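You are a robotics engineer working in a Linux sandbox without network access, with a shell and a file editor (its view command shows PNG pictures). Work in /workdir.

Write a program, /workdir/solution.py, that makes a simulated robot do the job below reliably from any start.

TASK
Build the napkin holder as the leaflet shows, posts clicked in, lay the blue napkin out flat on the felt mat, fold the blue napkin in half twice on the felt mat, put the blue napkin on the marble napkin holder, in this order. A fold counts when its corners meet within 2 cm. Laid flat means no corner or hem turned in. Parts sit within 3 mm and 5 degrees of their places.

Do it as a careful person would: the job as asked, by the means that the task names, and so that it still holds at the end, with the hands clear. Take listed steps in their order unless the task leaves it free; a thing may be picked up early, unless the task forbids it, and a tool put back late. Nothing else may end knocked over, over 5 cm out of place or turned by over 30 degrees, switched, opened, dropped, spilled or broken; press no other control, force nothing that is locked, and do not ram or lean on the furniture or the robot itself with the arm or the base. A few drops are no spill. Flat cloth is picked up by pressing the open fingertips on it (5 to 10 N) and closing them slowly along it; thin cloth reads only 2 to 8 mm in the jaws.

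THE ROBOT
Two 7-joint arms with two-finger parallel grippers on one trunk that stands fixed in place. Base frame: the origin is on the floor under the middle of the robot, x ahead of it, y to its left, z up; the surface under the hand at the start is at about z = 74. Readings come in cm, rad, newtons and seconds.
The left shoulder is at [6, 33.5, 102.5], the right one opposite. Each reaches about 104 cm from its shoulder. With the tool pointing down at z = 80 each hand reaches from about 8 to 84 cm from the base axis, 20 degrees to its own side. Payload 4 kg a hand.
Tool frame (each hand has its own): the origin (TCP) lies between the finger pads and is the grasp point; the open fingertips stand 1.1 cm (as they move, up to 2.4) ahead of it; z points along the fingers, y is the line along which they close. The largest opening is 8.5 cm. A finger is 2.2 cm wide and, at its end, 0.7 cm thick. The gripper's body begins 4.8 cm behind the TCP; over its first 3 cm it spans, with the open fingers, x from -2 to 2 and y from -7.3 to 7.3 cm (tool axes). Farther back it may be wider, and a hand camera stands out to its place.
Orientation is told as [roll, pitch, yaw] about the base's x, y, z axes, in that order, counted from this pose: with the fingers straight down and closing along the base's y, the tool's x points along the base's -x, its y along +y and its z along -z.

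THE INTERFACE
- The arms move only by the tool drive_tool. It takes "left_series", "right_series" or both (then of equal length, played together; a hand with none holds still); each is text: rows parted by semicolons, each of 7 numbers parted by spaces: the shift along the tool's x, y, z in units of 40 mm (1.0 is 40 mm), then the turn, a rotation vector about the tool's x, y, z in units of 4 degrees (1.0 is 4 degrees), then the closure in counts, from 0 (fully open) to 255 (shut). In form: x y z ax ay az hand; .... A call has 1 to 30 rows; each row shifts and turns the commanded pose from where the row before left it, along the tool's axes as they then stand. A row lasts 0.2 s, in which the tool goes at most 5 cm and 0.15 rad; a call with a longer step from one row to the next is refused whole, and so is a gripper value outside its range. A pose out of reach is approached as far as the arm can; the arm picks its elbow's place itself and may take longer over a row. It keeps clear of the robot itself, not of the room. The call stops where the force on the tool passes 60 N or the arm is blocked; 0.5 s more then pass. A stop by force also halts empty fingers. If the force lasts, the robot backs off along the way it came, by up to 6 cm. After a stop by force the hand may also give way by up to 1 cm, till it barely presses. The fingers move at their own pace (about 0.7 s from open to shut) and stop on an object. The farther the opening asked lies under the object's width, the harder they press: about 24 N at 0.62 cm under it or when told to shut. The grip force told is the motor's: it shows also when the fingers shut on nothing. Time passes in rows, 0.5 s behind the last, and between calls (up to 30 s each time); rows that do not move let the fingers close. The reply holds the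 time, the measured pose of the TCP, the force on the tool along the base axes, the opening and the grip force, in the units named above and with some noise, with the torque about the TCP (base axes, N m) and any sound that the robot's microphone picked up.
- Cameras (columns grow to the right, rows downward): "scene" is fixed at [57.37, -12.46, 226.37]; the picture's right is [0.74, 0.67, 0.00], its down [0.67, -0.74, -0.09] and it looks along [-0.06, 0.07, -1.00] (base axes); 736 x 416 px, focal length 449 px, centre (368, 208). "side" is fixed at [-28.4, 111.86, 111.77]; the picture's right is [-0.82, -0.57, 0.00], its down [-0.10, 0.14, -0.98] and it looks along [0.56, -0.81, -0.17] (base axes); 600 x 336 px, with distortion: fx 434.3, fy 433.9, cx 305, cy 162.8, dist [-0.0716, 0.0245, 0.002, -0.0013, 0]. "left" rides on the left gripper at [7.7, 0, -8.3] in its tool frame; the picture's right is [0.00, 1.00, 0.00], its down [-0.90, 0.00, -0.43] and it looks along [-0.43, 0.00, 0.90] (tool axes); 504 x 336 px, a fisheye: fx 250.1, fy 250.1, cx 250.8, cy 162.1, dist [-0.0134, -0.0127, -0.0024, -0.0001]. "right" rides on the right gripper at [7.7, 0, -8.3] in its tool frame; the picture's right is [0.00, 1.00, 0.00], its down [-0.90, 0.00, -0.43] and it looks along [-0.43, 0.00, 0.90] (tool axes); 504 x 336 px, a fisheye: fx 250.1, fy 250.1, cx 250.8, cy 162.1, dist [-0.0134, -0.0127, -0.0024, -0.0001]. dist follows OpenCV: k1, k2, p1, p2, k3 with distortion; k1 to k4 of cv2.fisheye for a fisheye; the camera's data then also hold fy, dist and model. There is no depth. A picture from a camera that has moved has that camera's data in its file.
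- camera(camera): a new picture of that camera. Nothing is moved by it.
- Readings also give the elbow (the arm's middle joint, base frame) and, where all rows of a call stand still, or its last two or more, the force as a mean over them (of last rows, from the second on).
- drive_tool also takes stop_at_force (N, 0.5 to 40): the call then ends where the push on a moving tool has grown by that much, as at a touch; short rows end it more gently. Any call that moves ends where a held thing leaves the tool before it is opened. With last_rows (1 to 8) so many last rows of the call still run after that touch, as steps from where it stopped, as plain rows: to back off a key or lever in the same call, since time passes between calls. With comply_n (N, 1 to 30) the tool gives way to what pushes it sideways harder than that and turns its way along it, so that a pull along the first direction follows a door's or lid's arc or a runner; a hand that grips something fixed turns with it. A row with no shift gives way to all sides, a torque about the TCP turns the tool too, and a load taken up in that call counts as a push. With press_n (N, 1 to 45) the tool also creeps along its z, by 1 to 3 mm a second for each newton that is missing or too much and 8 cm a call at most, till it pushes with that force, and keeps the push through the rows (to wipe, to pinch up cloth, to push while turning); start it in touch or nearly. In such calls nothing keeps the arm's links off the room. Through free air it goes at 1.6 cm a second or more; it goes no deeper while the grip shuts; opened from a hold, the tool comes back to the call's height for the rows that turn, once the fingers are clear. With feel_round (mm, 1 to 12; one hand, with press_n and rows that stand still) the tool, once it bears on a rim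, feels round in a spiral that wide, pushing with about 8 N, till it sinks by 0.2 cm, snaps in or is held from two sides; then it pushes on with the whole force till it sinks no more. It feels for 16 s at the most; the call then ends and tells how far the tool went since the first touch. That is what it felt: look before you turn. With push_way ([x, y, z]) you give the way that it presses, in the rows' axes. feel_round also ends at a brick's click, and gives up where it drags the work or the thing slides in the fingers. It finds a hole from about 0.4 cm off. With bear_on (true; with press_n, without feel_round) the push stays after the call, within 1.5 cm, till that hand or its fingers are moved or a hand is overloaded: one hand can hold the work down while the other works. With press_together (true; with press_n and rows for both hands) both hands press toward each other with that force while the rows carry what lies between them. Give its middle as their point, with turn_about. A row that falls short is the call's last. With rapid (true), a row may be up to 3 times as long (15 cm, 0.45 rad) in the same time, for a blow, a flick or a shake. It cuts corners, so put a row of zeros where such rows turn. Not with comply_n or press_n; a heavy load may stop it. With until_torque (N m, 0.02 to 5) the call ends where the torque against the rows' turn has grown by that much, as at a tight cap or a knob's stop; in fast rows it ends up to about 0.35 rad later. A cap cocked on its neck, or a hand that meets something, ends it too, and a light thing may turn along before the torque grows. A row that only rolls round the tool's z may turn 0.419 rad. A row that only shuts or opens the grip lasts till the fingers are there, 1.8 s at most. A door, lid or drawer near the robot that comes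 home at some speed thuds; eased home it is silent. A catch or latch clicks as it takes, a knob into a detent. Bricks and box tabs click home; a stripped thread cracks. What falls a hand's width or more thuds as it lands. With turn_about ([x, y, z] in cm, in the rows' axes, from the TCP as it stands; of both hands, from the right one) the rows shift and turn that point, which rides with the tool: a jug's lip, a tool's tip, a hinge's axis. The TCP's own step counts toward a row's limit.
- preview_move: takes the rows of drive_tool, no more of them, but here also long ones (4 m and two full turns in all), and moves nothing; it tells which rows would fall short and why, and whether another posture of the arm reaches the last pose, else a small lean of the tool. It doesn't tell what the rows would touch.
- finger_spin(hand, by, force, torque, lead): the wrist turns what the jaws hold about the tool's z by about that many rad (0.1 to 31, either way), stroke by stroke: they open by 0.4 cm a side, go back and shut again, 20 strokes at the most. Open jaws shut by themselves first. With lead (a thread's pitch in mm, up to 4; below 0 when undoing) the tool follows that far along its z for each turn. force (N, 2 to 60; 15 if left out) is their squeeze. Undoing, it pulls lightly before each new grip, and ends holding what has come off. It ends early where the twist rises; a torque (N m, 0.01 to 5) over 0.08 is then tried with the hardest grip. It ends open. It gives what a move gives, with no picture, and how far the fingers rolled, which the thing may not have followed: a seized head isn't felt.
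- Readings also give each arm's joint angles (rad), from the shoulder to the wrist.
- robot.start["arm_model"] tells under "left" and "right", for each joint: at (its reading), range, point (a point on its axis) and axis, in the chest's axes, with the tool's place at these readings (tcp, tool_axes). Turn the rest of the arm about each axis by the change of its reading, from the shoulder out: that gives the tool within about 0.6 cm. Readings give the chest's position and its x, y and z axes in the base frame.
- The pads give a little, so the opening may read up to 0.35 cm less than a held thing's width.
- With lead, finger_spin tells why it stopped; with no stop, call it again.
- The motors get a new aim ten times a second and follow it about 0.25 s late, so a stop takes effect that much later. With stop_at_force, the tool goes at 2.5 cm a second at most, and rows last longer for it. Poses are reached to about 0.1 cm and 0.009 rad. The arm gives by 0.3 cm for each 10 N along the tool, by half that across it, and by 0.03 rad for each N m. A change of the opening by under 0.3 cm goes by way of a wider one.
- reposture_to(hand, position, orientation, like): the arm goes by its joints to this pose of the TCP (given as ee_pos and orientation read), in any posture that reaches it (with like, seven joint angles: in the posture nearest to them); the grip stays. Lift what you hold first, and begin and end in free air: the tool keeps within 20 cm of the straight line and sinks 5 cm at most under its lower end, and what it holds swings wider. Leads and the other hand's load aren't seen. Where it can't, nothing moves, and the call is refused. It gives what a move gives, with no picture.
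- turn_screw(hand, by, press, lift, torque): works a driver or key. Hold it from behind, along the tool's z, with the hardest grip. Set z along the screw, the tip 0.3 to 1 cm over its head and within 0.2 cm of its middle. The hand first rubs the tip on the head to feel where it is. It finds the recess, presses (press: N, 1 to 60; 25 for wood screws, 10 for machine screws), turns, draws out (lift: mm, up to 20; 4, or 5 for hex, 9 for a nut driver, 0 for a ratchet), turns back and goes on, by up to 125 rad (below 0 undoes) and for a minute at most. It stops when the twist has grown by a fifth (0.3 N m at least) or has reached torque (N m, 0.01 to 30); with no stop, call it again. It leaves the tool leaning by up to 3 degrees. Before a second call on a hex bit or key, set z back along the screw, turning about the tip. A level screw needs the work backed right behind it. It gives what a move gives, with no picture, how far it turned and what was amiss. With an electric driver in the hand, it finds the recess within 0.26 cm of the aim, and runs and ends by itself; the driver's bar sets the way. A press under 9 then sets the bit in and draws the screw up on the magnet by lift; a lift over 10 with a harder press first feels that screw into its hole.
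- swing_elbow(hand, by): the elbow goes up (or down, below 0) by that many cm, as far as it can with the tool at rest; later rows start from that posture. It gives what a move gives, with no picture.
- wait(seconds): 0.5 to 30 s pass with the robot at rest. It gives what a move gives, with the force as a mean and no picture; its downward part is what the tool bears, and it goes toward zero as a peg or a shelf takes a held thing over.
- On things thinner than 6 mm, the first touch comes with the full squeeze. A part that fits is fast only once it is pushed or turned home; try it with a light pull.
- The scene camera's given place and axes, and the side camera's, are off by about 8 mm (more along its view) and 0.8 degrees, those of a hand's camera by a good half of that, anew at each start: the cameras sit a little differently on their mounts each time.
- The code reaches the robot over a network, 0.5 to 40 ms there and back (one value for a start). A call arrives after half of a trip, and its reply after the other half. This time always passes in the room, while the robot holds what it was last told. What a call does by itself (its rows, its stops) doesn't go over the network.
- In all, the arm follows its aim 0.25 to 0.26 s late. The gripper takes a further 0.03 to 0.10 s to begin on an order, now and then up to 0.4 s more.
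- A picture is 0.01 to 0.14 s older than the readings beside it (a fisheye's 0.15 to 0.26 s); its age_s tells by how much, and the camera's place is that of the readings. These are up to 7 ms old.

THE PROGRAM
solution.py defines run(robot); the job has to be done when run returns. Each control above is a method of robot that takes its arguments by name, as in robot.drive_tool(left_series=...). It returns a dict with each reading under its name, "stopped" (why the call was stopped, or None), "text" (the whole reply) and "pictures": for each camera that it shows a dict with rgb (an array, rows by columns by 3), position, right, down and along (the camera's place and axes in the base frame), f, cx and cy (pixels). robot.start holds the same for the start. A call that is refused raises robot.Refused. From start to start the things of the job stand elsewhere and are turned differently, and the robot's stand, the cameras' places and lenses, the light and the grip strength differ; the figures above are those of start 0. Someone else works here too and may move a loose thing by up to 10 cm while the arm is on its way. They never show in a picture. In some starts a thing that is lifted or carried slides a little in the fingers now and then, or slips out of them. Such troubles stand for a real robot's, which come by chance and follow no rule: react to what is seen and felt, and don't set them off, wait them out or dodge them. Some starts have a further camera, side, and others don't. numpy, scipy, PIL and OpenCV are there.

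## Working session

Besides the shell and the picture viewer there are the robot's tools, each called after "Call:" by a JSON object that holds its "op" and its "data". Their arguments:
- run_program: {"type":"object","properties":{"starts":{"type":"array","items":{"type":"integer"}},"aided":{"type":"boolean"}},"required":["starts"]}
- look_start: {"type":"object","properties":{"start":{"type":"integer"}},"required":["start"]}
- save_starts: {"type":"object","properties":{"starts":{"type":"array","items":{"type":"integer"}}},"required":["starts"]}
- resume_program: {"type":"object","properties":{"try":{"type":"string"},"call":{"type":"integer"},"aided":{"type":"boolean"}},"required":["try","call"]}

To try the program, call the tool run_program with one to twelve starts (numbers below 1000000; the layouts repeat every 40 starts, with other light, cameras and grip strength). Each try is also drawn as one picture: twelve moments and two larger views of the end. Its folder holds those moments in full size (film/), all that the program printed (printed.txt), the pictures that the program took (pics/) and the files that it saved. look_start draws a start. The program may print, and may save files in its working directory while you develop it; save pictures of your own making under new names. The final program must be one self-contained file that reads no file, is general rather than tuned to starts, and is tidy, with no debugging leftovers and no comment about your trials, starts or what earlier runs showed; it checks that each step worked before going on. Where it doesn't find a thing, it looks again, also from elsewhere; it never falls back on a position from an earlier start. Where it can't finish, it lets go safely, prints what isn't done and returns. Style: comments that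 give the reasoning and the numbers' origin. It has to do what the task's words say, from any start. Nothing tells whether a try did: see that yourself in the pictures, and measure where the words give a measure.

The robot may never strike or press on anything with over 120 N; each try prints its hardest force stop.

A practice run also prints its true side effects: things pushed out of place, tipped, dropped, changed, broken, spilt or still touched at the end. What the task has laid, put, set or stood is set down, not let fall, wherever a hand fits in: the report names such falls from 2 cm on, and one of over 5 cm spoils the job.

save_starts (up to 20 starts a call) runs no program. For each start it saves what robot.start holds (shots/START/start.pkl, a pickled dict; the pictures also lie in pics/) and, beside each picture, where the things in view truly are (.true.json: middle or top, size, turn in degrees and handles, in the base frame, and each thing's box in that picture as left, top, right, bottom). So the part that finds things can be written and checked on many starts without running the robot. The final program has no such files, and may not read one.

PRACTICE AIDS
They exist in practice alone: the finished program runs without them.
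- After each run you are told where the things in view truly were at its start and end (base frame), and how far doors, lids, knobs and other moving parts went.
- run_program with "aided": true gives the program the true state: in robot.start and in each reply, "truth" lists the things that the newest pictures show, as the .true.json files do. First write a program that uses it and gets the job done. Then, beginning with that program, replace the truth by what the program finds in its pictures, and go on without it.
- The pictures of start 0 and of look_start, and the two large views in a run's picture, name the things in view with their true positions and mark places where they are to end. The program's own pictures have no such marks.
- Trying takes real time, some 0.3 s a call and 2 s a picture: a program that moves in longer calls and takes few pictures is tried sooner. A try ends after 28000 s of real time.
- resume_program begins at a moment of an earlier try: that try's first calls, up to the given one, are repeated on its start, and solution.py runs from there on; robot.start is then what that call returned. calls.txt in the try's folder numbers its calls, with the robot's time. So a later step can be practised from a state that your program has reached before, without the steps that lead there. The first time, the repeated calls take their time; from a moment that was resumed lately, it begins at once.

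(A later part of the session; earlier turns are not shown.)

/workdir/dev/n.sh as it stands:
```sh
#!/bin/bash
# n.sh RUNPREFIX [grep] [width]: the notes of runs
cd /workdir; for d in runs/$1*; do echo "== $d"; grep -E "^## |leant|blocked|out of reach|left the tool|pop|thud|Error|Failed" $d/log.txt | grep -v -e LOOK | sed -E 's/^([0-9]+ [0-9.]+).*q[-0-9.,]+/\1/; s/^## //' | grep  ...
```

Call:
{"op": "run_program", "data": {"starts": [0,1,2,4,5,6,7,8,9,10,11,12], "aided": true}}

```text
start 0: the program ran to its end; ended at 952 s after 589 calls; force stops 0; side effects: none; picture: runs/074_start0/film.png
truly, at the start (base frame, cm): brass rail middle [53.5, -14.9, 75.0], turned -4.0 degrees; brass rail middle [48.0, -5.3, 75.0], turned 11.0 degrees; brass post middle [70.0, -22.7, 78.3], turned 89.0 degrees; brass post middle [69.9, -28.2, 78.3], turned 89.0 degrees; brass post middle [69.8, -33.7, 78.3], turned 89.0 degrees; brass post middle [69.7, -39.2, 78.3], turned 89.0 degrees; blue napkin middle [52.0, 38.9, 76.4], its own corners [[44.2, 41.0, 74.7], [50.4, 28.2, 74.6], [50.4, 40.1, 80.2], [48.5, 51.8, 74.1]], 20% lying open; felt mat top [52.8, 2.0, 74.5], turned -90.0 degrees; marble napkin holder top [48.5, -35.0, 75.5], turned -90.0 degrees; napkin holder middle [48.5, -35.0, 75.4], turned -90.0 degrees; post block middle [69.9, -30.9, 74.8], turned -1.0 degrees; napkin holder leaflet middle [84.1, -31.0, 87.3], turned -90.0 degrees
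truly, at the end (base frame, cm): brass rail middle [48.5, -23.3, 82.3], turned 0.0 degrees; brass rail middle [48.5, -46.7, 82.3], turned 0.0 degrees; brass post middle [36.8, -46.7, 79.5], turned 46.0 degrees; brass post middle [36.8, -23.3, 79.5], turned 23.0 degrees; brass post middle [60.2, -23.3, 79.5], turned 89.0 degrees; brass post middle [60.2, -46.7, 79.5], turned 89.0 degrees; blue napkin middle [53.3, 0.9, 74.7], its own corners [[71.3, -17.4, 74.6], [35.3, -16.4, 74.6], [35.6, 19.3, 74.6], [71.5, 18.3, 74.6]], 96% lying open; felt mat top [52.8, 2.0, 74.5], turned -90.0 degrees; marble napkin holder top [48.5, -35.0, 75.5], turned -90.0 degrees; napkin holder middle [48.5, -35.0, 75.4], turned -90.0 degrees
time up

start 1: the program ran to its end; ended at 744 s after 531 calls; force stops 0; side effects: none; picture: runs/074_start1/film.png
truly, at the start (base frame, cm): brass rail middle [63.0, -22.7, 75.0], turned -171.0 degrees; brass rail middle [56.7, -2.1, 75.0], turned -150.0 degrees; brass post middle [78.1, -34.2, 78.3], turned 89.0 degrees; brass post middle [78.0, -39.7, 78.3], turned 89.0 degrees; brass post middle [77.9, -45.2, 78.3], turned 89.0 degrees; brass post middle [77.9, -50.7, 78.3], turned 89.0 degrees; blue napkin middle [71.1, 32.0, 75.9], its own corners [[64.8, 30.7, 74.3], [72.5, 20.6, 74.2], [68.6, 38.1, 77.1], [67.8, 43.5, 74.1]], 19% lying open; felt mat top [62.8, -3.0, 74.5], turned -90.0 degrees; marble napkin holder top [58.5, -40.0, 75.5], turned -90.0 degrees; napkin holder middle [58.5, -40.0, 75.4], turned -90.0 degrees; post block middle [78.0, -42.4, 74.8], turned -1.0 degrees; napkin holder leaflet middle [92.9, -33.1, 87.3], turned -93.0 degrees
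truly, at the end (base frame, cm): brass rail middle [63.3, -13.5, 75.0], turned -177.0 degrees; brass rail middle [57.9, -25.5, 74.7], turned -180.0 degrees; brass post middle [46.8, -51.7, 79.5], turned 24.0 degrees; brass post middle [46.8, -28.3, 79.5], turned 17.0 degrees; brass post middle [70.2, -28.3, 79.5], turned 90.0 degrees; brass post middle [70.2, -51.7, 79.5], turned 89.0 degrees; blue napkin middle [71.1, 32.0, 75.9], its own corners [[64.8, 30.7, 74.3], [72.5, 20.6, 74.2], [68.6, 38.1, 77.1], [67.8, 43.5, 74.1]], 19% lying open; felt mat top [62.8, -3.0, 74.5], turned -90.0 degrees; marble napkin holder top [58.5, -40.0, 75.5], turned -90.0 degrees; napkin holder middle [58.5, -40.0, 75.4], turned -90.0 degrees
Stopped: a rail is not on its posts
Not done: build the holder, lay the napkin flat, fold it once, fold it twice, put it on the holder

start 2: the program ran to its end; ended at 725 s after 471 calls; force stops 0; side effects: none; picture: runs/074_start2/film.png
truly, at the start (base frame, cm): brass rail middle [61.9, -22.0, 75.0], turned -1.0 degrees; brass rail middle [65.7, -9.9, 75.0], turned 15.0 degrees; brass post middle [76.2, -34.3, 78.3], turned 98.0 degrees; brass post middle [77.0, -39.7, 78.3], turned 98.0 degrees; brass post middle [77.8, -45.2, 78.3], turned 98.0 degrees; brass post middle [78.6, -50.6, 78.3], turned 98.0 degrees; blue napkin middle [65.0, 31.7, 76.0], its own corners [[57.5, 31.9, 74.7], [65.1, 20.7, 74.2], [60.7, 31.5, 79.2], [61.9, 46.1, 74.1]], 18% lying open; felt mat top [62.8, -3.0, 74.5], turned -90.0 degrees; marble napkin holder top [58.5, -40.0, 75.5], turned -90.0 degrees; napkin holder middle [58.5, -40.0, 75.4], turned -90.0 degrees; post block middle [77.4, -42.4, 74.8], turned 8.0 degrees
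truly, at the end (base frame, cm): brass rail middle [58.5, -51.8, 82.3], turned 0.0 degrees; brass rail middle [58.5, -28.2, 82.3], turned 0.0 degrees; brass post middle [46.8, -51.7, 79.5], turned 33.0 degrees; brass post middle [46.8, -28.3, 79.5], turned 33.0 degrees; brass post middle [70.2, -28.3, 79.5], turned 98.0 degrees; brass post middle [70.2, -51.7, 79.5], turned 98.0 degrees; blue napkin middle [57.6, -40.2, 75.9], its own corners [[49.9, -49.1, 75.7], [49.3, -48.2, 76.3], [48.7, -48.1, 75.8], [49.5, -49.6, 75.8]], 26% lying open; felt mat top [62.8, -3.0, 74.5], turned -90.0 degrees; marble napkin holder top [58.5, -40.0, 75.5], turned -90.0 degrees; napkin holder middle [58.5, -40.0, 75.4], turned -90.0 degrees
All steps are done.

start 4: the program ran to its end; ended at 431 s after 284 calls; force stops 0; side effects: none; picture: runs/074_start4/film.png
truly, at the start (base frame, cm): brass rail middle [57.3, -23.8, 75.0], turned 2.0 degrees; brass rail middle [57.3, -14.6, 75.0], turned 161.0 degrees; brass post middle [74.6, -33.6, 78.3], turned 79.0 degrees; brass post middle [73.6, -39.0, 78.3], turned 79.0 degrees; brass post middle [72.6, -44.4, 78.3], turned 79.0 degrees; brass post middle [71.5, -49.8, 78.3], turned 79.0 degrees; blue napkin middle [63.5, 27.9, 76.2], its own corners [[55.0, 27.9, 74.2], [63.0, 17.1, 74.2], [60.7, 24.8, 78.6], [60.0, 41.9, 74.1]], 19% lying open; felt mat top [57.8, -8.0, 74.5], turned -90.0 degrees; marble napkin holder top [53.5, -45.0, 75.5], turned -90.0 degrees; napkin holder middle [53.5, -45.0, 75.4], turned -90.0 degrees; post block middle [73.1, -41.7, 74.8], turned -11.0 degrees; napkin holder leaflet middle [89.1, -41.0, 87.3], turned -90.0 degrees
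truly, at the end (base frame, cm): brass rail middle [57.3, -23.8, 75.0], turned 2.0 degrees; brass rail middle [57.3, -14.6, 75.0], turned 161.0 degrees; brass post middle [41.8, -56.7, 79.5], turned 16.0 degrees; brass post middle [41.8, -33.3, 79.5], turned 15.0 degrees; brass post middle [65.2, -33.3, 79.5], turned 81.0 degrees; brass post middle [53.3, -44.7, 79.3], turned 46.0 degrees; blue napkin middle [63.5, 27.9, 76.2], its own corners [[55.0, 27.9, 74.2], [63.0, 17.1, 74.2], [60.7, 24.8, 78.6], [60.0, 41.9, 74.1]], 19% lying open; felt mat top [57.8, -8.0, 74.5], turned -90.0 degrees; marble napkin holder top [53.5, -45.0, 75.5], turned -90.0 degrees; napkin holder middle [53.5, -45.0, 75.4], turned -90.0 degrees; brass band middle [56.0, 64.0, 74.6], turned -90.0 degrees
Stopped: a post is not clicked in
Not done: build the holder, lay the napkin flat, fold it once, fold it twice, put it on the holder

start 5: the program ran to its end; ended at 648 s after 412 calls; force stops 0; side effects: none; picture: runs/074_start5/film.png
truly, at the start (base frame, cm): brass rail middle [61.6, -20.2, 75.0], turned -177.0 degrees; brass rail middle [52.9, -9.0, 75.0], turned -162.0 degrees; brass post middle [73.8, -30.2, 78.3], turned 95.0 degrees; brass post middle [74.3, -35.6, 78.3], turned 95.0 degrees; brass post middle [74.8, -41.1, 78.3], turned 95.0 degrees; brass post middle [75.3, -46.6, 78.3], turned 95.0 degrees; blue napkin middle [63.8, 32.1, 75.9], its own corners [[57.1, 30.5, 74.1], [67.6, 22.1, 74.1], [60.9, 41.1, 76.5], [55.1, 42.0, 74.1]], 19% lying open; felt mat top [57.8, -3.0, 74.5], turned -90.0 degrees; marble napkin holder top [53.5, -40.0, 75.5], turned -90.0 degrees; napkin holder middle [53.5, -40.0, 75.4], turned -90.0 degrees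; post block middle [74.6, -38.4, 74.8], turned 5.0 degrees
truly, at the end (base frame, cm): brass rail middle [53.5, -51.8, 82.3], turned -180.0 degrees; brass rail middle [53.5, -28.2, 82.3], turned -180.0 degrees; brass post middle [41.8, -51.7, 79.5], turned 30.0 degrees; brass post middle [41.8, -28.3, 79.5], turned 30.0 degrees; brass post middle [65.2, -28.3, 79.5], turned 95.0 degrees; brass post middle [65.2, -51.7, 79.5], turned 95.0 degrees; blue napkin middle [53.3, -40.1, 75.9], its own corners [[45.0, -47.6, 75.7], [44.9, -48.3, 75.8], [43.9, -48.2, 75.7], [44.0, -48.6, 75.8]], 26% lying open; felt mat top [57.8, -3.0, 74.5], turned -90.0 degrees; marble napkin holder top [53.5, -40.0, 75.5], turned -90.0 degrees; napkin holder middle [53.5, -40.0, 75.4], turned -90.0 degrees; brass band middle [56.0, 69.0, 74.6], turned -90.0 degrees
All steps are done.

start 6: the program ran to its end; ended at 816 s after 520 calls; force stops 0; side effects: none; picture: runs/074_start6/film.png
truly, at the start (base frame, cm): brass rail middle [43.4, -24.2, 75.0], turned -1.0 degrees; brass rail middle [42.9, -9.9, 75.0], turned -50.0 degrees; brass post middle [65.9, -36.2, 78.3], turned 89.0 degrees; brass post middle [65.8, -41.7, 78.3], turned 89.0 degrees; brass post middle [65.7, -47.2, 78.3], turned 89.0 degrees; brass post middle [65.6, -52.7, 78.3], turned 89.0 degrees; blue napkin middle [51.4, 28.9, 76.0], its own corners [[43.2, 29.2, 74.5], [53.3, 18.9, 74.1], [56.5, 37.4, 75.0], [44.7, 38.9, 74.1]], 20% lying open; felt mat top [47.8, -8.0, 74.5], turned -90.0 degrees; marble napkin holder top [43.5, -45.0, 75.5], turned -90.0 degrees; napkin holder middle [43.5, -45.0, 75.4], turned -90.0 degrees; post block middle [65.7, -44.4, 74.8], turned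 -1.0 degrees; napkin holder leaflet middle [79.1, -41.0, 87.3], turned -90.0 degrees
truly, at the end (base frame, cm): brass rail middle [48.0, 3.8, 75.0], turned 0.0 degrees; brass rail middle [46.1, -19.9, 75.0], turned 0.0 degrees; brass post middle [31.8, -56.7, 79.5], turned 23.0 degrees; brass post middle [31.8, -33.3, 79.5], turned 23.0 degrees; brass post middle [55.2, -33.3, 79.5], turned 87.0 degrees; brass post middle [55.2, -56.7, 79.5], turned 88.0 degrees; blue napkin middle [51.4, 28.9, 76.0], its own corners [[43.2, 29.2, 74.5], [53.3, 18.9, 74.1], [56.5, 37.4, 75.0], [44.7, 38.9, 74.1]], 20% lying open; felt mat top [47.8, -8.0, 74.5], turned -90.0 degrees; marble napkin holder top [43.5, -45.0, 75.5], turned -90.0 degrees; napkin holder middle [43.5, -45.0, 75.4], turned -90.0 degrees; brass band middle [46.0, 64.0, 74.6], turned -90.0 degrees; short barrel middle [57.0, 64.0, 75.4], turned -90.0 degrees; ring burr middle [45.0, 73.0, 74.7], turned -90.0 degrees
Stopped: a rail is not on its posts
Not done: build the holder, lay the napkin flat, fold it once, fold it twice, put it on the holder

start 7: the program ran to its end; ended at 952 s after 583 calls; force stops 0; side effects: none; picture: runs/074_start7/film.png
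truly, at the start (base frame, cm): brass rail middle [52.3, -26.9, 75.0], turned -178.0 degrees; brass rail middle [62.4, -19.3, 75.0], turned 175.0 degrees; brass post middle [71.0, -38.6, 78.3], turned 93.0 degrees; brass post middle [71.2, -44.1, 78.3], turned 93.0 degrees; brass post middle [71.5, -49.6, 78.3], turned 93.0 degrees; brass post middle [71.7, -55.1, 78.3], turned 93.0 degrees; blue napkin middle [54.4, 21.0, 76.2], its own corners [[47.3, 24.0, 74.1], [53.2, 10.8, 74.1], [52.0, 20.9, 79.4], [53.6, 32.8, 74.1]], 17% lying open; felt mat top [57.8, -13.0, 74.5], turned -90.0 degrees; marble napkin holder top [53.5, -50.0, 75.5], turned -90.0 degrees; napkin holder middle [53.5, -50.0, 75.4], turned -90.0 degrees
truly, at the end (base frame, cm): brass rail middle [53.5, -38.3, 82.3], turned -180.0 degrees; brass rail middle [53.4, -61.7, 82.3], turned 180.0 degrees; brass post middle [41.8, -61.7, 79.5], turned 27.0 degrees; brass post middle [41.8, -38.3, 79.5], turned 28.0 degrees; brass post middle [65.2, -38.3, 79.5], turned 92.0 degrees; brass post middle [65.2, -61.7, 79.5], turned 92.0 degrees; blue napkin middle [60.6, -11.1, 74.7], its own corners [[75.3, 5.2, 74.6], [47.0, 8.0, 76.3], [40.3, -26.7, 74.6], [76.3, -30.8, 74.8]], 90% lying open; felt mat top [57.8, -13.0, 74.5], turned -90.0 degrees; marble napkin holder top [53.5, -50.0, 75.5], turned -90.0 degrees; napkin holder middle [53.5, -50.0, 75.4], turned -90.0 degrees
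time up

start 8: the program ran to its end; ended at 950 s after 702 calls; force stops 0; side effects: nh rail1 is still touched; picture: runs/074_start8/film.png
truly, at the start (base frame, cm): brass rail middle [52.6, -2.5, 75.0], turned 12.0 degrees; brass rail middle [56.8, -17.2, 75.0], turned -20.0 degrees; brass post middle [67.8, -34.0, 78.3], turned 86.0 degrees; brass post middle [67.4, -39.5, 78.3], turned 86.0 degrees; brass post middle [67.1, -45.0, 78.3], turned 86.0 degrees; brass post middle [66.8, -50.5, 78.3], turned 86.0 degrees; blue napkin middle [61.5, 29.7, 76.1], its own corners [[52.9, 30.5, 74.1], [60.0, 18.9, 74.2], [66.3, 38.6, 74.5], [57.4, 39.7, 74.1]], 22% lying open; felt mat top [52.8, -3.0, 74.5], turned -90.0 degrees; marble napkin holder top [48.5, -40.0, 75.5], turned -90.0 degrees; napkin holder middle [48.5, -40.0, 75.4], turned -90.0 degrees; post block middle [67.3, -42.2, 74.8], turned -4.0 degrees; napkin holder leaflet middle [83.3, -35.9, 87.3], turned -92.0 degrees
truly, at the end (base frame, cm): brass rail middle [49.7, -28.2, 85.0], turned 0.0 degrees; brass rail middle [50.3, 8.9, 75.0], turned -2.0 degrees; brass post middle [36.8, -51.7, 79.5], turned 21.0 degrees; brass post middle [36.8, -28.3, 79.5], turned 104.0 degrees; brass post middle [60.2, -28.3, 79.5], turned 87.0 degrees; brass post middle [60.2, -51.7, 79.5], turned -46.0 degrees; blue napkin middle [61.5, 29.7, 76.1], its own corners [[52.9, 30.5, 74.1], [60.0, 18.9, 74.2], [66.3, 38.6, 74.5], [57.4, 39.7, 74.1]], 22% lying open; felt mat top [52.8, -3.0, 74.5], turned -90.0 degrees; marble napkin holder top [48.5, -40.0, 75.5], turned -90.0 degrees; napkin holder middle [48.5, -40.0, 75.4], turned -90.0 degrees; post block middle [65.4, -39.7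, 74.8], turned 0.0 degrees; napkin holder leaflet middle [83.3, -35.9, 87.3], turned -92.0 degrees; brass band middle [51.0, 69.0, 74.6], turned -90.0 degrees
time up

start 9: the program ran to its end; ended at 203 s after 149 calls; force stops 0; side effects: nh post1 on the floor; picture: runs/074_start9/film.png
truly, at the start (base frame, cm): brass rail middle [48.5, -28.2, 75.0], turned -3.0 degrees; brass rail middle [46.5, -16.7, 75.0], turned 146.0 degrees; brass post middle [67.6, -37.7, 78.3], turned 93.0 degrees; brass post middle [67.9, -43.2, 78.3], turned 93.0 degrees; brass post middle [68.2, -48.7, 78.3], turned 93.0 degrees; brass post middle [68.5, -54.2, 78.3], turned 93.0 degrees; blue napkin middle [53.1, 22.3, 76.4], its own corners [[45.7, 23.0, 74.2], [51.2, 11.6, 74.1], [48.1, 22.0, 78.6], [52.6, 36.0, 74.1]], 18% lying open; felt mat top [52.8, -13.0, 74.5], turned -90.0 degrees; marble napkin holder top [48.5, -50.0, 75.5], turned -90.0 degrees; napkin holder middle [48.5, -50.0, 75.4], turned -90.0 degrees
truly, at the end (base frame, cm): brass rail middle [48.5, -28.6, 75.0], turned -6.0 degrees; brass rail middle [46.5, -16.7, 75.0], turned 146.0 degrees; brass post middle [88.6, -68.7, 0.7], turned -90.0 degrees; brass post middle [68.0, -43.2, 78.3], turned 93.0 degrees; brass post middle [68.3, -48.7, 78.3], turned 93.0 degrees; brass post middle [68.5, -54.2, 78.3], turned 93.0 degrees; blue napkin middle [53.1, 22.3, 76.4], its own corners [[45.7, 23.0, 74.2], [51.2, 11.6, 74.1], [48.1, 22.0, 78.6], [52.6, 36.0, 74.1]], 18% lying open; felt mat top [52.8, -13.0, 74.5], turned -90.0 degrees; marble napkin holder top [48.5, -50.0, 75.5], turned -90.0 degrees; brass band middle [51.0, 59.0, 74.6], turned -90.0 degrees; napkin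 holder middle [48.5, -50.0, 75.4], turned -90.0 degrees; ring burr middle [50.0, 68.0, 74.7], turned -90.0 degrees; short barrel middle [62.0, 59.0, 75.4], turned -90.0 degrees; shaft guide middle [58.0, 68.0, 74.4], turned -90.0 degrees
Stopped: a post is not clicked in
Not done: build the holder, lay the napkin flat, fold it once, fold it twice, put it on the holder

start 10: the program ran to its end; ended at 566 s after 387 calls; force stops 0; side effects: none; picture: runs/074_start10/film.png
truly, at the start (base frame, cm): brass rail middle [54.5, -15.4, 75.0], turned -167.0 degrees; brass rail middle [47.3, -2.5, 75.0], turned 169.0 degrees; brass post middle [66.3, -35.1, 78.3], turned 93.0 degrees; brass post middle [66.5, -40.6, 78.3], turned 93.0 degrees; brass post middle [66.8, -46.1, 78.3], turned 93.0 degrees; brass post middle [67.1, -51.5, 78.3], turned 93.0 degrees; blue napkin middle [55.6, 31.6, 76.6], its own corners [[47.2, 33.3, 74.2], [53.1, 20.4, 74.5], [50.4, 27.6, 77.7], [56.3, 43.7, 74.1]], 18% lying open; felt mat top [52.8, -3.0, 74.5], turned -90.0 degrees; marble napkin holder top [48.5, -40.0, 75.5], turned -90.0 degrees; napkin holder middle [48.5, -40.0, 75.4], turned -90.0 degrees; post block middle [66.7, -43.3, 74.8], turned 3.0 degrees; napkin holder leaflet middle [84.5, -34.9, 87.3], turned -88.0 degrees
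truly, at the end (base frame, cm): brass rail middle [48.5, -51.7, 82.3], turned 180.0 degrees; brass rail middle [48.1, -25.1, 74.8], turned -180.0 degrees; brass post middle [36.8, -51.7, 79.5], turned 27.0 degrees; brass post middle [36.8, -28.3, 79.5], turned 28.0 degrees; brass post middle [60.2, -28.3, 79.5], turned 88.0 degrees; brass post middle [60.2, -51.7, 79.5], turned 91.0 degrees; blue napkin middle [55.6, 31.6, 76.6], its own corners [[47.2, 33.3, 74.2], [53.1, 20.4, 74.5], [50.4, 27.6, 77.7], [56.3, 43.7, 74.1]], 18% lying open; felt mat top [52.8, -3.0, 74.5], turned -90.0 degrees; marble napkin holder top [48.5, -40.0, 75.5], turned -90.0 degrees; napkin holder middle [48.5, -40.0, 75.4], turned -90.0 degrees; brass band middle [51.0, 69.0, 74.6], turned -90.0 degrees
Stopped: a rail is not on its posts
Not done: build the holder, lay the napkin flat, fold it once, fold it twice, put it on the holder

start 11: the program ran to its end; ended at 641 s after 400 calls; force stops 0; side effects: none; picture: runs/074_start11/film.png
truly, at the start (base frame, cm): brass rail middle [52.9, -19.6, 75.0], turned 170.0 degrees; brass rail middle [43.1, -8.2, 75.0], turned -3.0 degrees; brass post middle [63.6, -31.8, 78.3], turned 94.0 degrees; brass post middle [63.9, -37.3, 78.3], turned 94.0 degrees; brass post middle [64.3, -42.8, 78.3], turned 94.0 degrees; brass post middle [64.6, -48.3, 78.3], turned 94.0 degrees; blue napkin middle [45.9, 32.5, 76.0], its own corners [[37.5, 36.5, 74.1], [42.4, 22.9, 74.2], [52.5, 40.4, 74.9], [44.2, 45.0, 74.1]], 20% lying open; felt mat top [47.8, -3.0, 74.5], turned -90.0 degrees; marble napkin holder top [43.5, -40.0, 75.5], turned -90.0 degrees; napkin holder middle [43.5, -40.0, 75.4], turned -90.0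 degrees; post block middle [64.1, -40.0, 74.8], turned 4.0 degrees; napkin holder leaflet middle [80.3, -36.1, 87.3], turned -90.0 degrees
truly, at the end (base frame, cm): brass rail middle [43.5, -51.7, 82.3], turned 180.0 degrees; brass rail middle [43.5, -28.3, 82.3], turned 0.0 degrees; brass post middle [31.8, -51.7, 79.5], turned 29.0 degrees; brass post middle [31.8, -28.3, 79.5], turned 19.0 degrees; brass post middle [55.2, -28.3, 79.5], turned 94.0 degrees; brass post middle [55.2, -51.7, 79.5], turned 94.0 degrees; blue napkin middle [43.0, -39.7, 76.0], its own corners [[34.7, -46.6, 75.7], [34.7, -48.6, 75.7], [31.8, -47.9, 75.7], [49.3, -40.5, 76.8]], 27% lying open; felt mat top [47.8, -3.0, 74.5], turned -90.0 degrees; marble napkin holder top [43.5, -40.0, 75.5], turned -90.0 degrees; napkin holder middle [43.5, -40.0, 75.4], turned -90.0 degrees; brass band middle [46.0, 69.0, 74.6], turned -90.0 degrees; short barrel middle [57.0, 69.0, 75.4], turned -90.0 degrees
All steps are done.

start 12: the program ran to its end; ended at 732 s after 447 calls; force stops 0; side effects: none; picture: runs/074_start12/film.png
truly, at the start (base frame, cm): brass rail middle [67.1, -19.4, 75.0], turned -1.0 degrees; brass rail middle [63.9, -8.0, 75.0], turned -8.0 degrees; brass post middle [76.7, -32.1, 78.3], turned 95.0 degrees; brass post middle [77.2, -37.6, 78.3], turned 95.0 degrees; brass post middle [77.7, -43.1, 78.3], turned 95.0 degrees; brass post middle [78.1, -48.5, 78.3], turned 95.0 degrees; blue napkin middle [67.6, 29.9, 75.9], its own corners [[59.8, 29.9, 74.3], [66.8, 19.0, 74.2], [68.4, 38.5, 76.7], [65.8, 42.3, 74.1]], 20% lying open; felt mat top [62.8, -8.0, 74.5], turned -90.0 degrees; marble napkin holder top [58.5, -45.0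, 75.5], turned -90.0 degrees; napkin holder middle [58.5, -45.0, 75.4], turned -90.0 degrees
truly, at the end (base frame, cm): brass rail middle [58.5, -56.7, 82.3], turned 0.0 degrees; brass rail middle [58.6, -33.3, 82.3], turned 0.0 degrees; brass post middle [46.8, -56.7, 79.5], turned 30.0 degrees; brass post middle [46.8, -33.3, 79.5], turned 30.0 degrees; brass post middle [70.2, -33.3, 79.5], turned 94.0 degrees; brass post middle [70.2, -56.7, 79.5], turned 102.0 degrees; blue napkin middle [57.9, -44.5, 75.9], its own corners [[49.7, -53.2, 75.7], [49.5, -52.8, 76.2], [48.7, -52.7, 75.9], [49.0, -52.9, 75.8]], 26% lying open; felt mat top [62.8, -8.0, 74.5], turned -90.0 degrees; marble napkin holder top [58.5, -45.0, 75.5], turned -90.0 degrees; napkin holder middle [58.5, -45.0, 75.4], turned -90.0 degrees; brass band middle [61.0, 64.0, 74.6], turned -90.0 degrees
All steps are done.
```

```bash
cd /workdir && dev/n.sh 074_start "BUILT|^FLAT |TIMEUP|END|Error|FOLDED|PUT" 200
```

```text
== runs/074_start0
BUILT 407 574.00
TIMEUP
== runs/074_start1
END 531
== runs/074_start10
END 387
== runs/074_start11
BUILT 209 282.60
FLAT 315 498.60
FOLDED? 330 [18.49, 36.91] 0.98 1.62 T[[44.4, 17.1, 74.8], [44.3, 17.0, 74.9], [43.1, -19.4, 74.6], [43.1, -19.8, 74.6]] 0.49 gaps[0.2, 0.4, 36.4, 36.5, 36.8, 36.9]
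FOLDED? 359 [19.67, 18.96] 1.00 1.85 T[[44.2, 16.7, 74.8], [44.2, 16.8, 75.0], [46.3, 19.3, 74.1], [53.0, 2.0, 75.6]] 0.25 gaps[0.2, 3.4, 3.4, 17.2, 17.2, 18.6]
PUT [-1.71, 0.23] -2.86
FOLDED? 398 [20.02, 18.49] 1.06 1.74 T[[34.7, -46.6, 75.7], [34.7, -48.6, 75.7], [31.8, -47.9, 75.7], [49.3, -40.5, 76.8]] 0.27 gaps[2.0, 3.0, 3.2, 15.9, 16.7, 19.0]
END 400
== runs/074_start12
BUILT 213 291.30
FLAT 361 574.50
FOLDED? 376 [18.47, 37.68] 1.00 1.58 T[[48.3, 12.0, 74.6], [49.2, -24.1, 76.4], [47.8, -24.5, 76.0], [48.1, 12.2, 74.7]] 0.5 gaps[0.3, 1.5, 36.2, 36.4, 36.5, 36.7]
FOLDED? 405 [18.61, 18.48] 1.00 0.44 T[[48.4, 11.2, 74.6], [48.3, 9.8, 75.0], [48.2, 11.5, 74.8], [48.2, 11.3, 74.7]] 0.26 gaps[0.2, 0.2, 0.4, 1.5, 1.5, 1.7]
PUT [-0.33, 0.81] -1.42
FOLDED? 443 [18.75, 18.49] 1.01 0.44 T[[49.7, -53.2, 75.7], [49.5, -52.8, 76.2], [48.7, -52.7, 75.9], [49.0, -52.9, 75.8]] 0.26 gaps[0.4, 0.6, 0.7, 0.8, 0.9, 1.1]
END 447
== runs/074_start2
BUILT 216 289.70
FLAT 385 586.10
FOLDED? 400 [18.55, 36.94] 1.00 1.66 T[[47.9, 16.7, 74.6], [47.6, -20.0, 74.6], [47.4, -20.0, 74.6], [47.6, 16.7, 74.6]] 0.5 gaps[0.2, 0.3, 36.7, 36.7, 36.7, 36.7]
FOLDED? 429 [18.93, 18.45] 1.03 0.62 T[[47.7, 16.2, 74.6], [48.6, 14.5, 75.2], [48.6, 15.8, 74.8], [46.9, 15.6, 74.6]] 0.26 gaps[1.0, 1.0, 1.4, 1.7, 2.0, 2.1]
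PUT [-0.67, 0.04] 0.60
FOLDED? 468 [18.68, 18.87] 1.02 1.07 T[[49.9, -49.1, 75.7], [49.3, -48.2, 76.3], [48.7, -48.1, 75.8], [49.5, -49.6, 75.8]] 0.26 gaps[0.6, 0.8, 1.2, 1.5, 1.6, 1.7]
END 471
== runs/074_start4
END 284
== runs/074_start5
BUILT 220 290.10
FLAT 326 493.90
FOLDED? 341 [18.5, 36.6] 0.97 1.61 T[[43.7, 16.8, 74.6], [43.3, 16.8, 75.0], [43.3, -19.7, 74.6], [43.4, -19.8, 74.6]] 0.49 gaps[0.1, 0.6, 36.5, 36.5, 36.6, 36.6]
FOLDED? 370 [19.05, 18.58] 1.02 0.84 T[[43.4, 16.4, 74.6], [43.1, 16.6, 74.7], [44.0, 17.7, 74.6], [43.1, 16.7, 74.8]] 0.25 gaps[0.1, 0.4, 0.5, 1.4, 1.4, 1.4]
PUT [-0.44, 0.31] -1.91
FOLDED? 409 [18.66, 18.68] 1.01 0.76 T[[45.0, -47.6, 75.7], [44.9, -48.3, 75.8], [43.9, -48.2, 75.7], [44.0, -48.6, 75.8]] 0.26 gaps[0.4, 0.7, 0.9, 1.0, 1.3, 1.4]
END 412
== runs/074_start6
END 520
== runs/074_start7
BUILT 264 380.70
TIMEUP
== runs/074_start8
TIMEUP
== runs/074_start9
END 149
```

```bash
cd /workdir && for s in 10 6 8 1; do dev/n.sh 074_start$s/ "OVER|^ON|left the tool|thud" 230 | head -24; done
```

```text
== runs/074_start10/calls.txt
== runs/074_start10/film
== runs/074_start10/film.png
== runs/074_start10/log.txt
== runs/074_start10/pics
== runs/074_start10/pics.pkl
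== runs/074_start10/printed.txt
== runs/074_start10/solution.py
== runs/074_start6/calls.txt
== runs/074_start6/film
== runs/074_start6/film.png
== runs/074_start6/log.txt
== runs/074_start6/pics
== runs/074_start6/pics.pkl
== runs/074_start6/printed.txt
== runs/074_start6/solution.py
== runs/074_start8/calls.txt
== runs/074_start8/film
== runs/074_start8/film.png
== runs/074_start8/log.txt
== runs/074_start8/pics
== runs/074_start8/pics.pkl
== runs/074_start8/printed.txt
== runs/074_start8/solution.py
== runs/074_start1/calls.txt
== runs/074_start1/film
== runs/074_start1/film.png
== runs/074_start1/log.txt
== runs/074_start1/pics
== runs/074_start1/pics.pkl
== runs/074_start1/printed.txt
== runs/074_start1/solution.pygrep: runs/074_start10/calls.txt/log.txt: Not a directory
grep: runs/074_start10/film/log.txt: No such file or directory
grep: runs/074_start10/film.png/log.txt: Not a directory
grep: runs/074_start10/log.txt/log.txt: Not a directory
grep: runs/074_start10/pics/log.txt: No such file or directory
grep: runs/074_start10/pics.pkl/log.txt: Not a directory
grep: runs/074_start10/printed.txt/log.txt: Not a directory
grep: runs/074_start10/solution.py/log.txt: Not a directory
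grep: runs/074_start6/calls.txt/log.txt: Not a directory
grep: runs/074_start6/film/log.txt: No such file or directory
grep: runs/074_start6/film.png/log.txt: Not a directory
grep: runs/074_start6/log.txt/log.txt: Not a directory
grep: runs/074_start6/pics/log.txt: No such file or directory
grep: runs/074_start6/pics.pkl/log.txt: Not a directory
grep: runs/074_start6/printed.txt/log.txt: Not a directory
grep: runs/074_start6/solution.py/log.txt: Not a directory
grep: runs/074_start8/calls.txt/log.txt: Not a directory
grep: runs/074_start8/film/log.txt: No such file or directory
grep: runs/074_start8/film.png/log.txt: Not a directory
grep: runs/074_start8/log.txt/log.txt: Not a directory
grep: runs/074_start8/pics/log.txt: No such file or directory
grep: runs/074_start8/pics.pkl/log.txt: Not a directory
grep: runs/074_start8/printed.txt/log.txt: Not a directory
grep: runs/074_start8/solution.py/log.txt: Not a directory
grep: runs/074_start1/calls.txt/log.txt: Not a directory
grep: runs/074_start1/film/log.txt: No such file or directory
grep: runs/074_start1/film.png/log.txt: Not a directory
grep: runs/074_start1/log.txt/log.txt: Not a directory
grep: runs/074_start1/pics/log.txt: No such file or directory
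grep: runs/074_start1/pics.pkl/log.txt: Not a directory
grep: runs/074_start1/printed.txt/log.txt: Not a directory
grep: runs/074_start1/solution.py/log.txt: Not a directory
```

```bash
cd /workdir && cat > dev/n.sh <<'E'
#!/bin/bash
# n.sh RUN STARTS(comma list or all) [grep] [width]: the notes of runs
cd /workdir; if [ "$2" = all ]; then D=$(ls -d runs/$1_start* | sort -V); else D=$(for s in ${2//,/ }; do echo runs/$1_start$s; done); fi
for d in $D; do echo "== $d"; grep -E "^## |leant|blocked|out of reach|left the tool|pop|thud|Error|Failed" $d/log.txt | grep -v -e LOOK | sed -E 's/^([0-9]+ [0-9.]+).*q[-0-9.,]+/\1/; s/^## //' | grep -E "${3:-.}" | cut -c1-${4:-120}; done
E
for s in 10 6 8 1 0 7; do dev/n.sh 074 $s "OVER|^ON|left the tool|thud" 200 | head -12; done
```

```text
== runs/074_start10
161 219.1 stopped in row 5 (right hand): the held thing left the tool
OVER [] T[[54.6, -15.4, 75.0], [47.3, -2.5, 75.0]]
ON -0.15 T[48.4, -51.7, 82.3]
OVER [([48.61, -51.73, 82.44], [1.0, 0.02, 0.03])] T[[48.5, -51.7, 82.3], [47.3, -2.5, 75.0]]
225 322.4 heard: thud
OVER [([48.08, -25.34, 75.32], [1.0, 0.02, -0.01]), ([48.79, -51.77, 82.36], [1.0, 0.0, -0.01])] T[[48.5, -51.7, 82.3], [48.1, -25.1, 74.8]]
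OVER [([48.08, -25.36, 75.3], [1.0, 0.02, -0.01]), ([48.81, -51.77, 82.32], [1.0, 0.01, 0.0])] T[[48.5, -51.7, 82.3], [48.1, -25.1, 74.8]]
OVER [([48.05, -25.41, 75.4], [1.0, 0.02, -0.0]), ([48.74, -51.79, 82.37], [1.0, 0.01, 0.01])] T[[48.5, -51.7, 82.3], [48.1, -25.1, 74.8]]
OVER [([48.06, -25.37, 75.36], [1.0, 0.02, -0.01]), ([48.69, -51.68, 82.51], [1.0, 0.02, 0.03])] T[[48.5, -51.7, 82.3], [48.1, -25.1, 74.8]]
OVER [([47.89, -25.33, 75.19], [1.0, 0.01, 0.02]), ([48.73, -51.81, 82.31], [1.0, 0.01, 0.01])] T[[48.5, -51.7, 82.3], [48.1, -25.1, 74.8]]
OVER [([48.03, -25.34, 75.23], [1.0, 0.02, -0.0]), ([48.74, -51.86, 82.15], [1.0, 0.01, 0.0])] T[[48.5, -51.7, 82.3], [48.1, -25.1, 74.8]]
== runs/074_start6
ON -0.34 T[43.5, -56.7, 82.3]
OVER [([46.47, -56.84, 82.16], [1.0, 0.0, 0.0])] T[[43.5, -56.7, 82.3], [42.9, -9.9, 75.0]]
OVER [([43.35, -56.7, 82.43], [1.0, 0.01, 0.02])] T[[43.5, -56.7, 82.3], [42.9, -9.9, 75.0]]
ON -0.23 T[43.5, -56.7, 82.3]
OVER [([45.67, -56.78, 82.31], [1.0, 0.01, 0.01])] T[[48.0, 3.8, 75.0], [43.5, -56.7, 82.3]]
OVER [([45.23, -57.13, 81.66], [1.0, 0.01, 0.01])] T[[48.0, 3.8, 75.0], [43.5, -56.7, 82.3]]
ON -0.34 T[43.4, -56.7, 82.3]
OVER [([45.54, -57.16, 81.57], [1.0, 0.01, -0.0])] T[[48.0, 3.8, 75.0], [43.4, -56.7, 82.3]]
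OVER [([45.9, -56.77, 82.35], [1.0, 0.01, 0.0])] T[[48.0, 3.8, 75.0], [43.4, -56.7, 82.3]]
ON -0.39 T[43.5, -56.7, 82.3]
ON -0.35 T[43.6, -56.7, 82.3]
== runs/074_start8
78 112.5 stopped in row 3 (right hand): the held thing left the tool
96 138.5 stopped in row 16 (right hand): the held thing left the tool
256 346.5 stopped in row 1 (right hand): the held thing left the tool
ON 0.53 T[49.8, -51.6, 83.5]
ON -0.45 T[48.6, -51.7, 82.3]
ON 0.90 T[48.1, -51.7, 83.7]
ON -0.50 T[48.5, -51.6, 82.3]
ON -0.45 T[48.5, -51.8, 82.3]
OVER [] T[[52.6, -2.5, 75.0], [50.5, 8.8, 75.0]]
ON -0.24 T[48.4, -51.7, 82.3]
OVER [([48.26, -51.88, 82.18], [1.0, -0.01, -0.0])] T[[48.5, -51.7, 82.3], [50.5, 8.8, 75.0]]
== runs/074_start1
ON -0.48 T[58.4, -51.7, 82.3]
ON -0.57 T[58.4, -51.7, 82.3]
ON 0.69 T[57.9, -51.7, 83.7]
ON 0.55 T[58.1, -51.4, 83.7]
ON -0.38 T[58.4, -51.7, 82.8]
OVER [] T[[59.5, -14.9, 75.0], [56.7, -2.1, 75.0]]
ON -0.23 T[58.4, -51.7, 82.3]
OVER [([58.55, -51.66, 82.27], [1.0, 0.01, 0.0])] T[[58.4, -51.7, 82.3], [56.7, -2.1, 75.0]]
272 364.7 heard: thud / stopped in row 9 (right hand): the held thing left the tool
OVER [([58.32, -51.52, 82.55], [1.0, 0.04, 0.06])] T[[58.4, -51.7, 82.3], [57.3, -10.5, 75.0]]
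OVER [([58.47, -51.63, 82.33], [1.0, 0.01, 0.01])] T[[58.4, -51.7, 82.3], [57.2, -10.5, 75.0]]
== runs/074_start0
112 163.6 stopped in row 2 (right hand): the held thing left the tool
148 212.4 stopped in row 3 (right hand): the held thing left the tool
ON -0.06 T[48.4, -46.7, 82.3]
OVER [([50.3, -46.87, 82.3], [1.0, 0.01, -0.0])] T[[48.4, -46.7, 82.3], [48.0, -5.3, 75.0]]
OVER [([48.62, -46.95, 82.22], [1.0, 0.01, -0.01])] T[[48.4, -46.7, 82.3], [48.0, -5.3, 75.0]]
ON -0.12 T[48.5, -46.7, 82.3]
OVER [([48.72, -46.97, 82.11], [1.0, -0.0, -0.03])] T[[53.1, 13.7, 75.0], [48.5, -46.7, 82.3]]
ON -0.25 T[48.5, -23.3, 82.3]
OVER [([48.56, -46.92, 82.28], [1.0, 0.02, 0.02]), ([48.36, -23.23, 82.02], [1.0, 0.01, -0.01])] T[[48.5, -23.3, 82.3], [48.5, -46.7, 82.3]]
== runs/074_start7
ON -0.14 T[53.4, -61.7, 82.3]
OVER [([55.43, -61.68, 82.24], [1.0, 0.01, -0.0])] T[[53.4, -61.7, 82.3], [62.4, -19.3, 75.0]]
OVER [([53.44, -61.79, 82.14], [1.0, 0.02, 0.03])] T[[53.4, -61.7, 82.3], [62.4, -19.3, 75.0]]
ON -0.12 T[53.4, -61.7, 82.3]
OVER [([53.58, -61.62, 82.31], [1.0, 0.01, 0.0])] T[[58.3, -1.1, 75.0], [53.4, -61.7, 82.3]]
ON -0.23 T[53.5, -38.3, 82.3]
OVER [([53.44, -61.66, 82.27], [1.0, 0.02, 0.02]), ([53.52, -37.95, 81.74], [1.0, 0.01, 0.01])] T[[53.5, -38.3, 82.3], [53.4, -61.7, 82.3]]
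```

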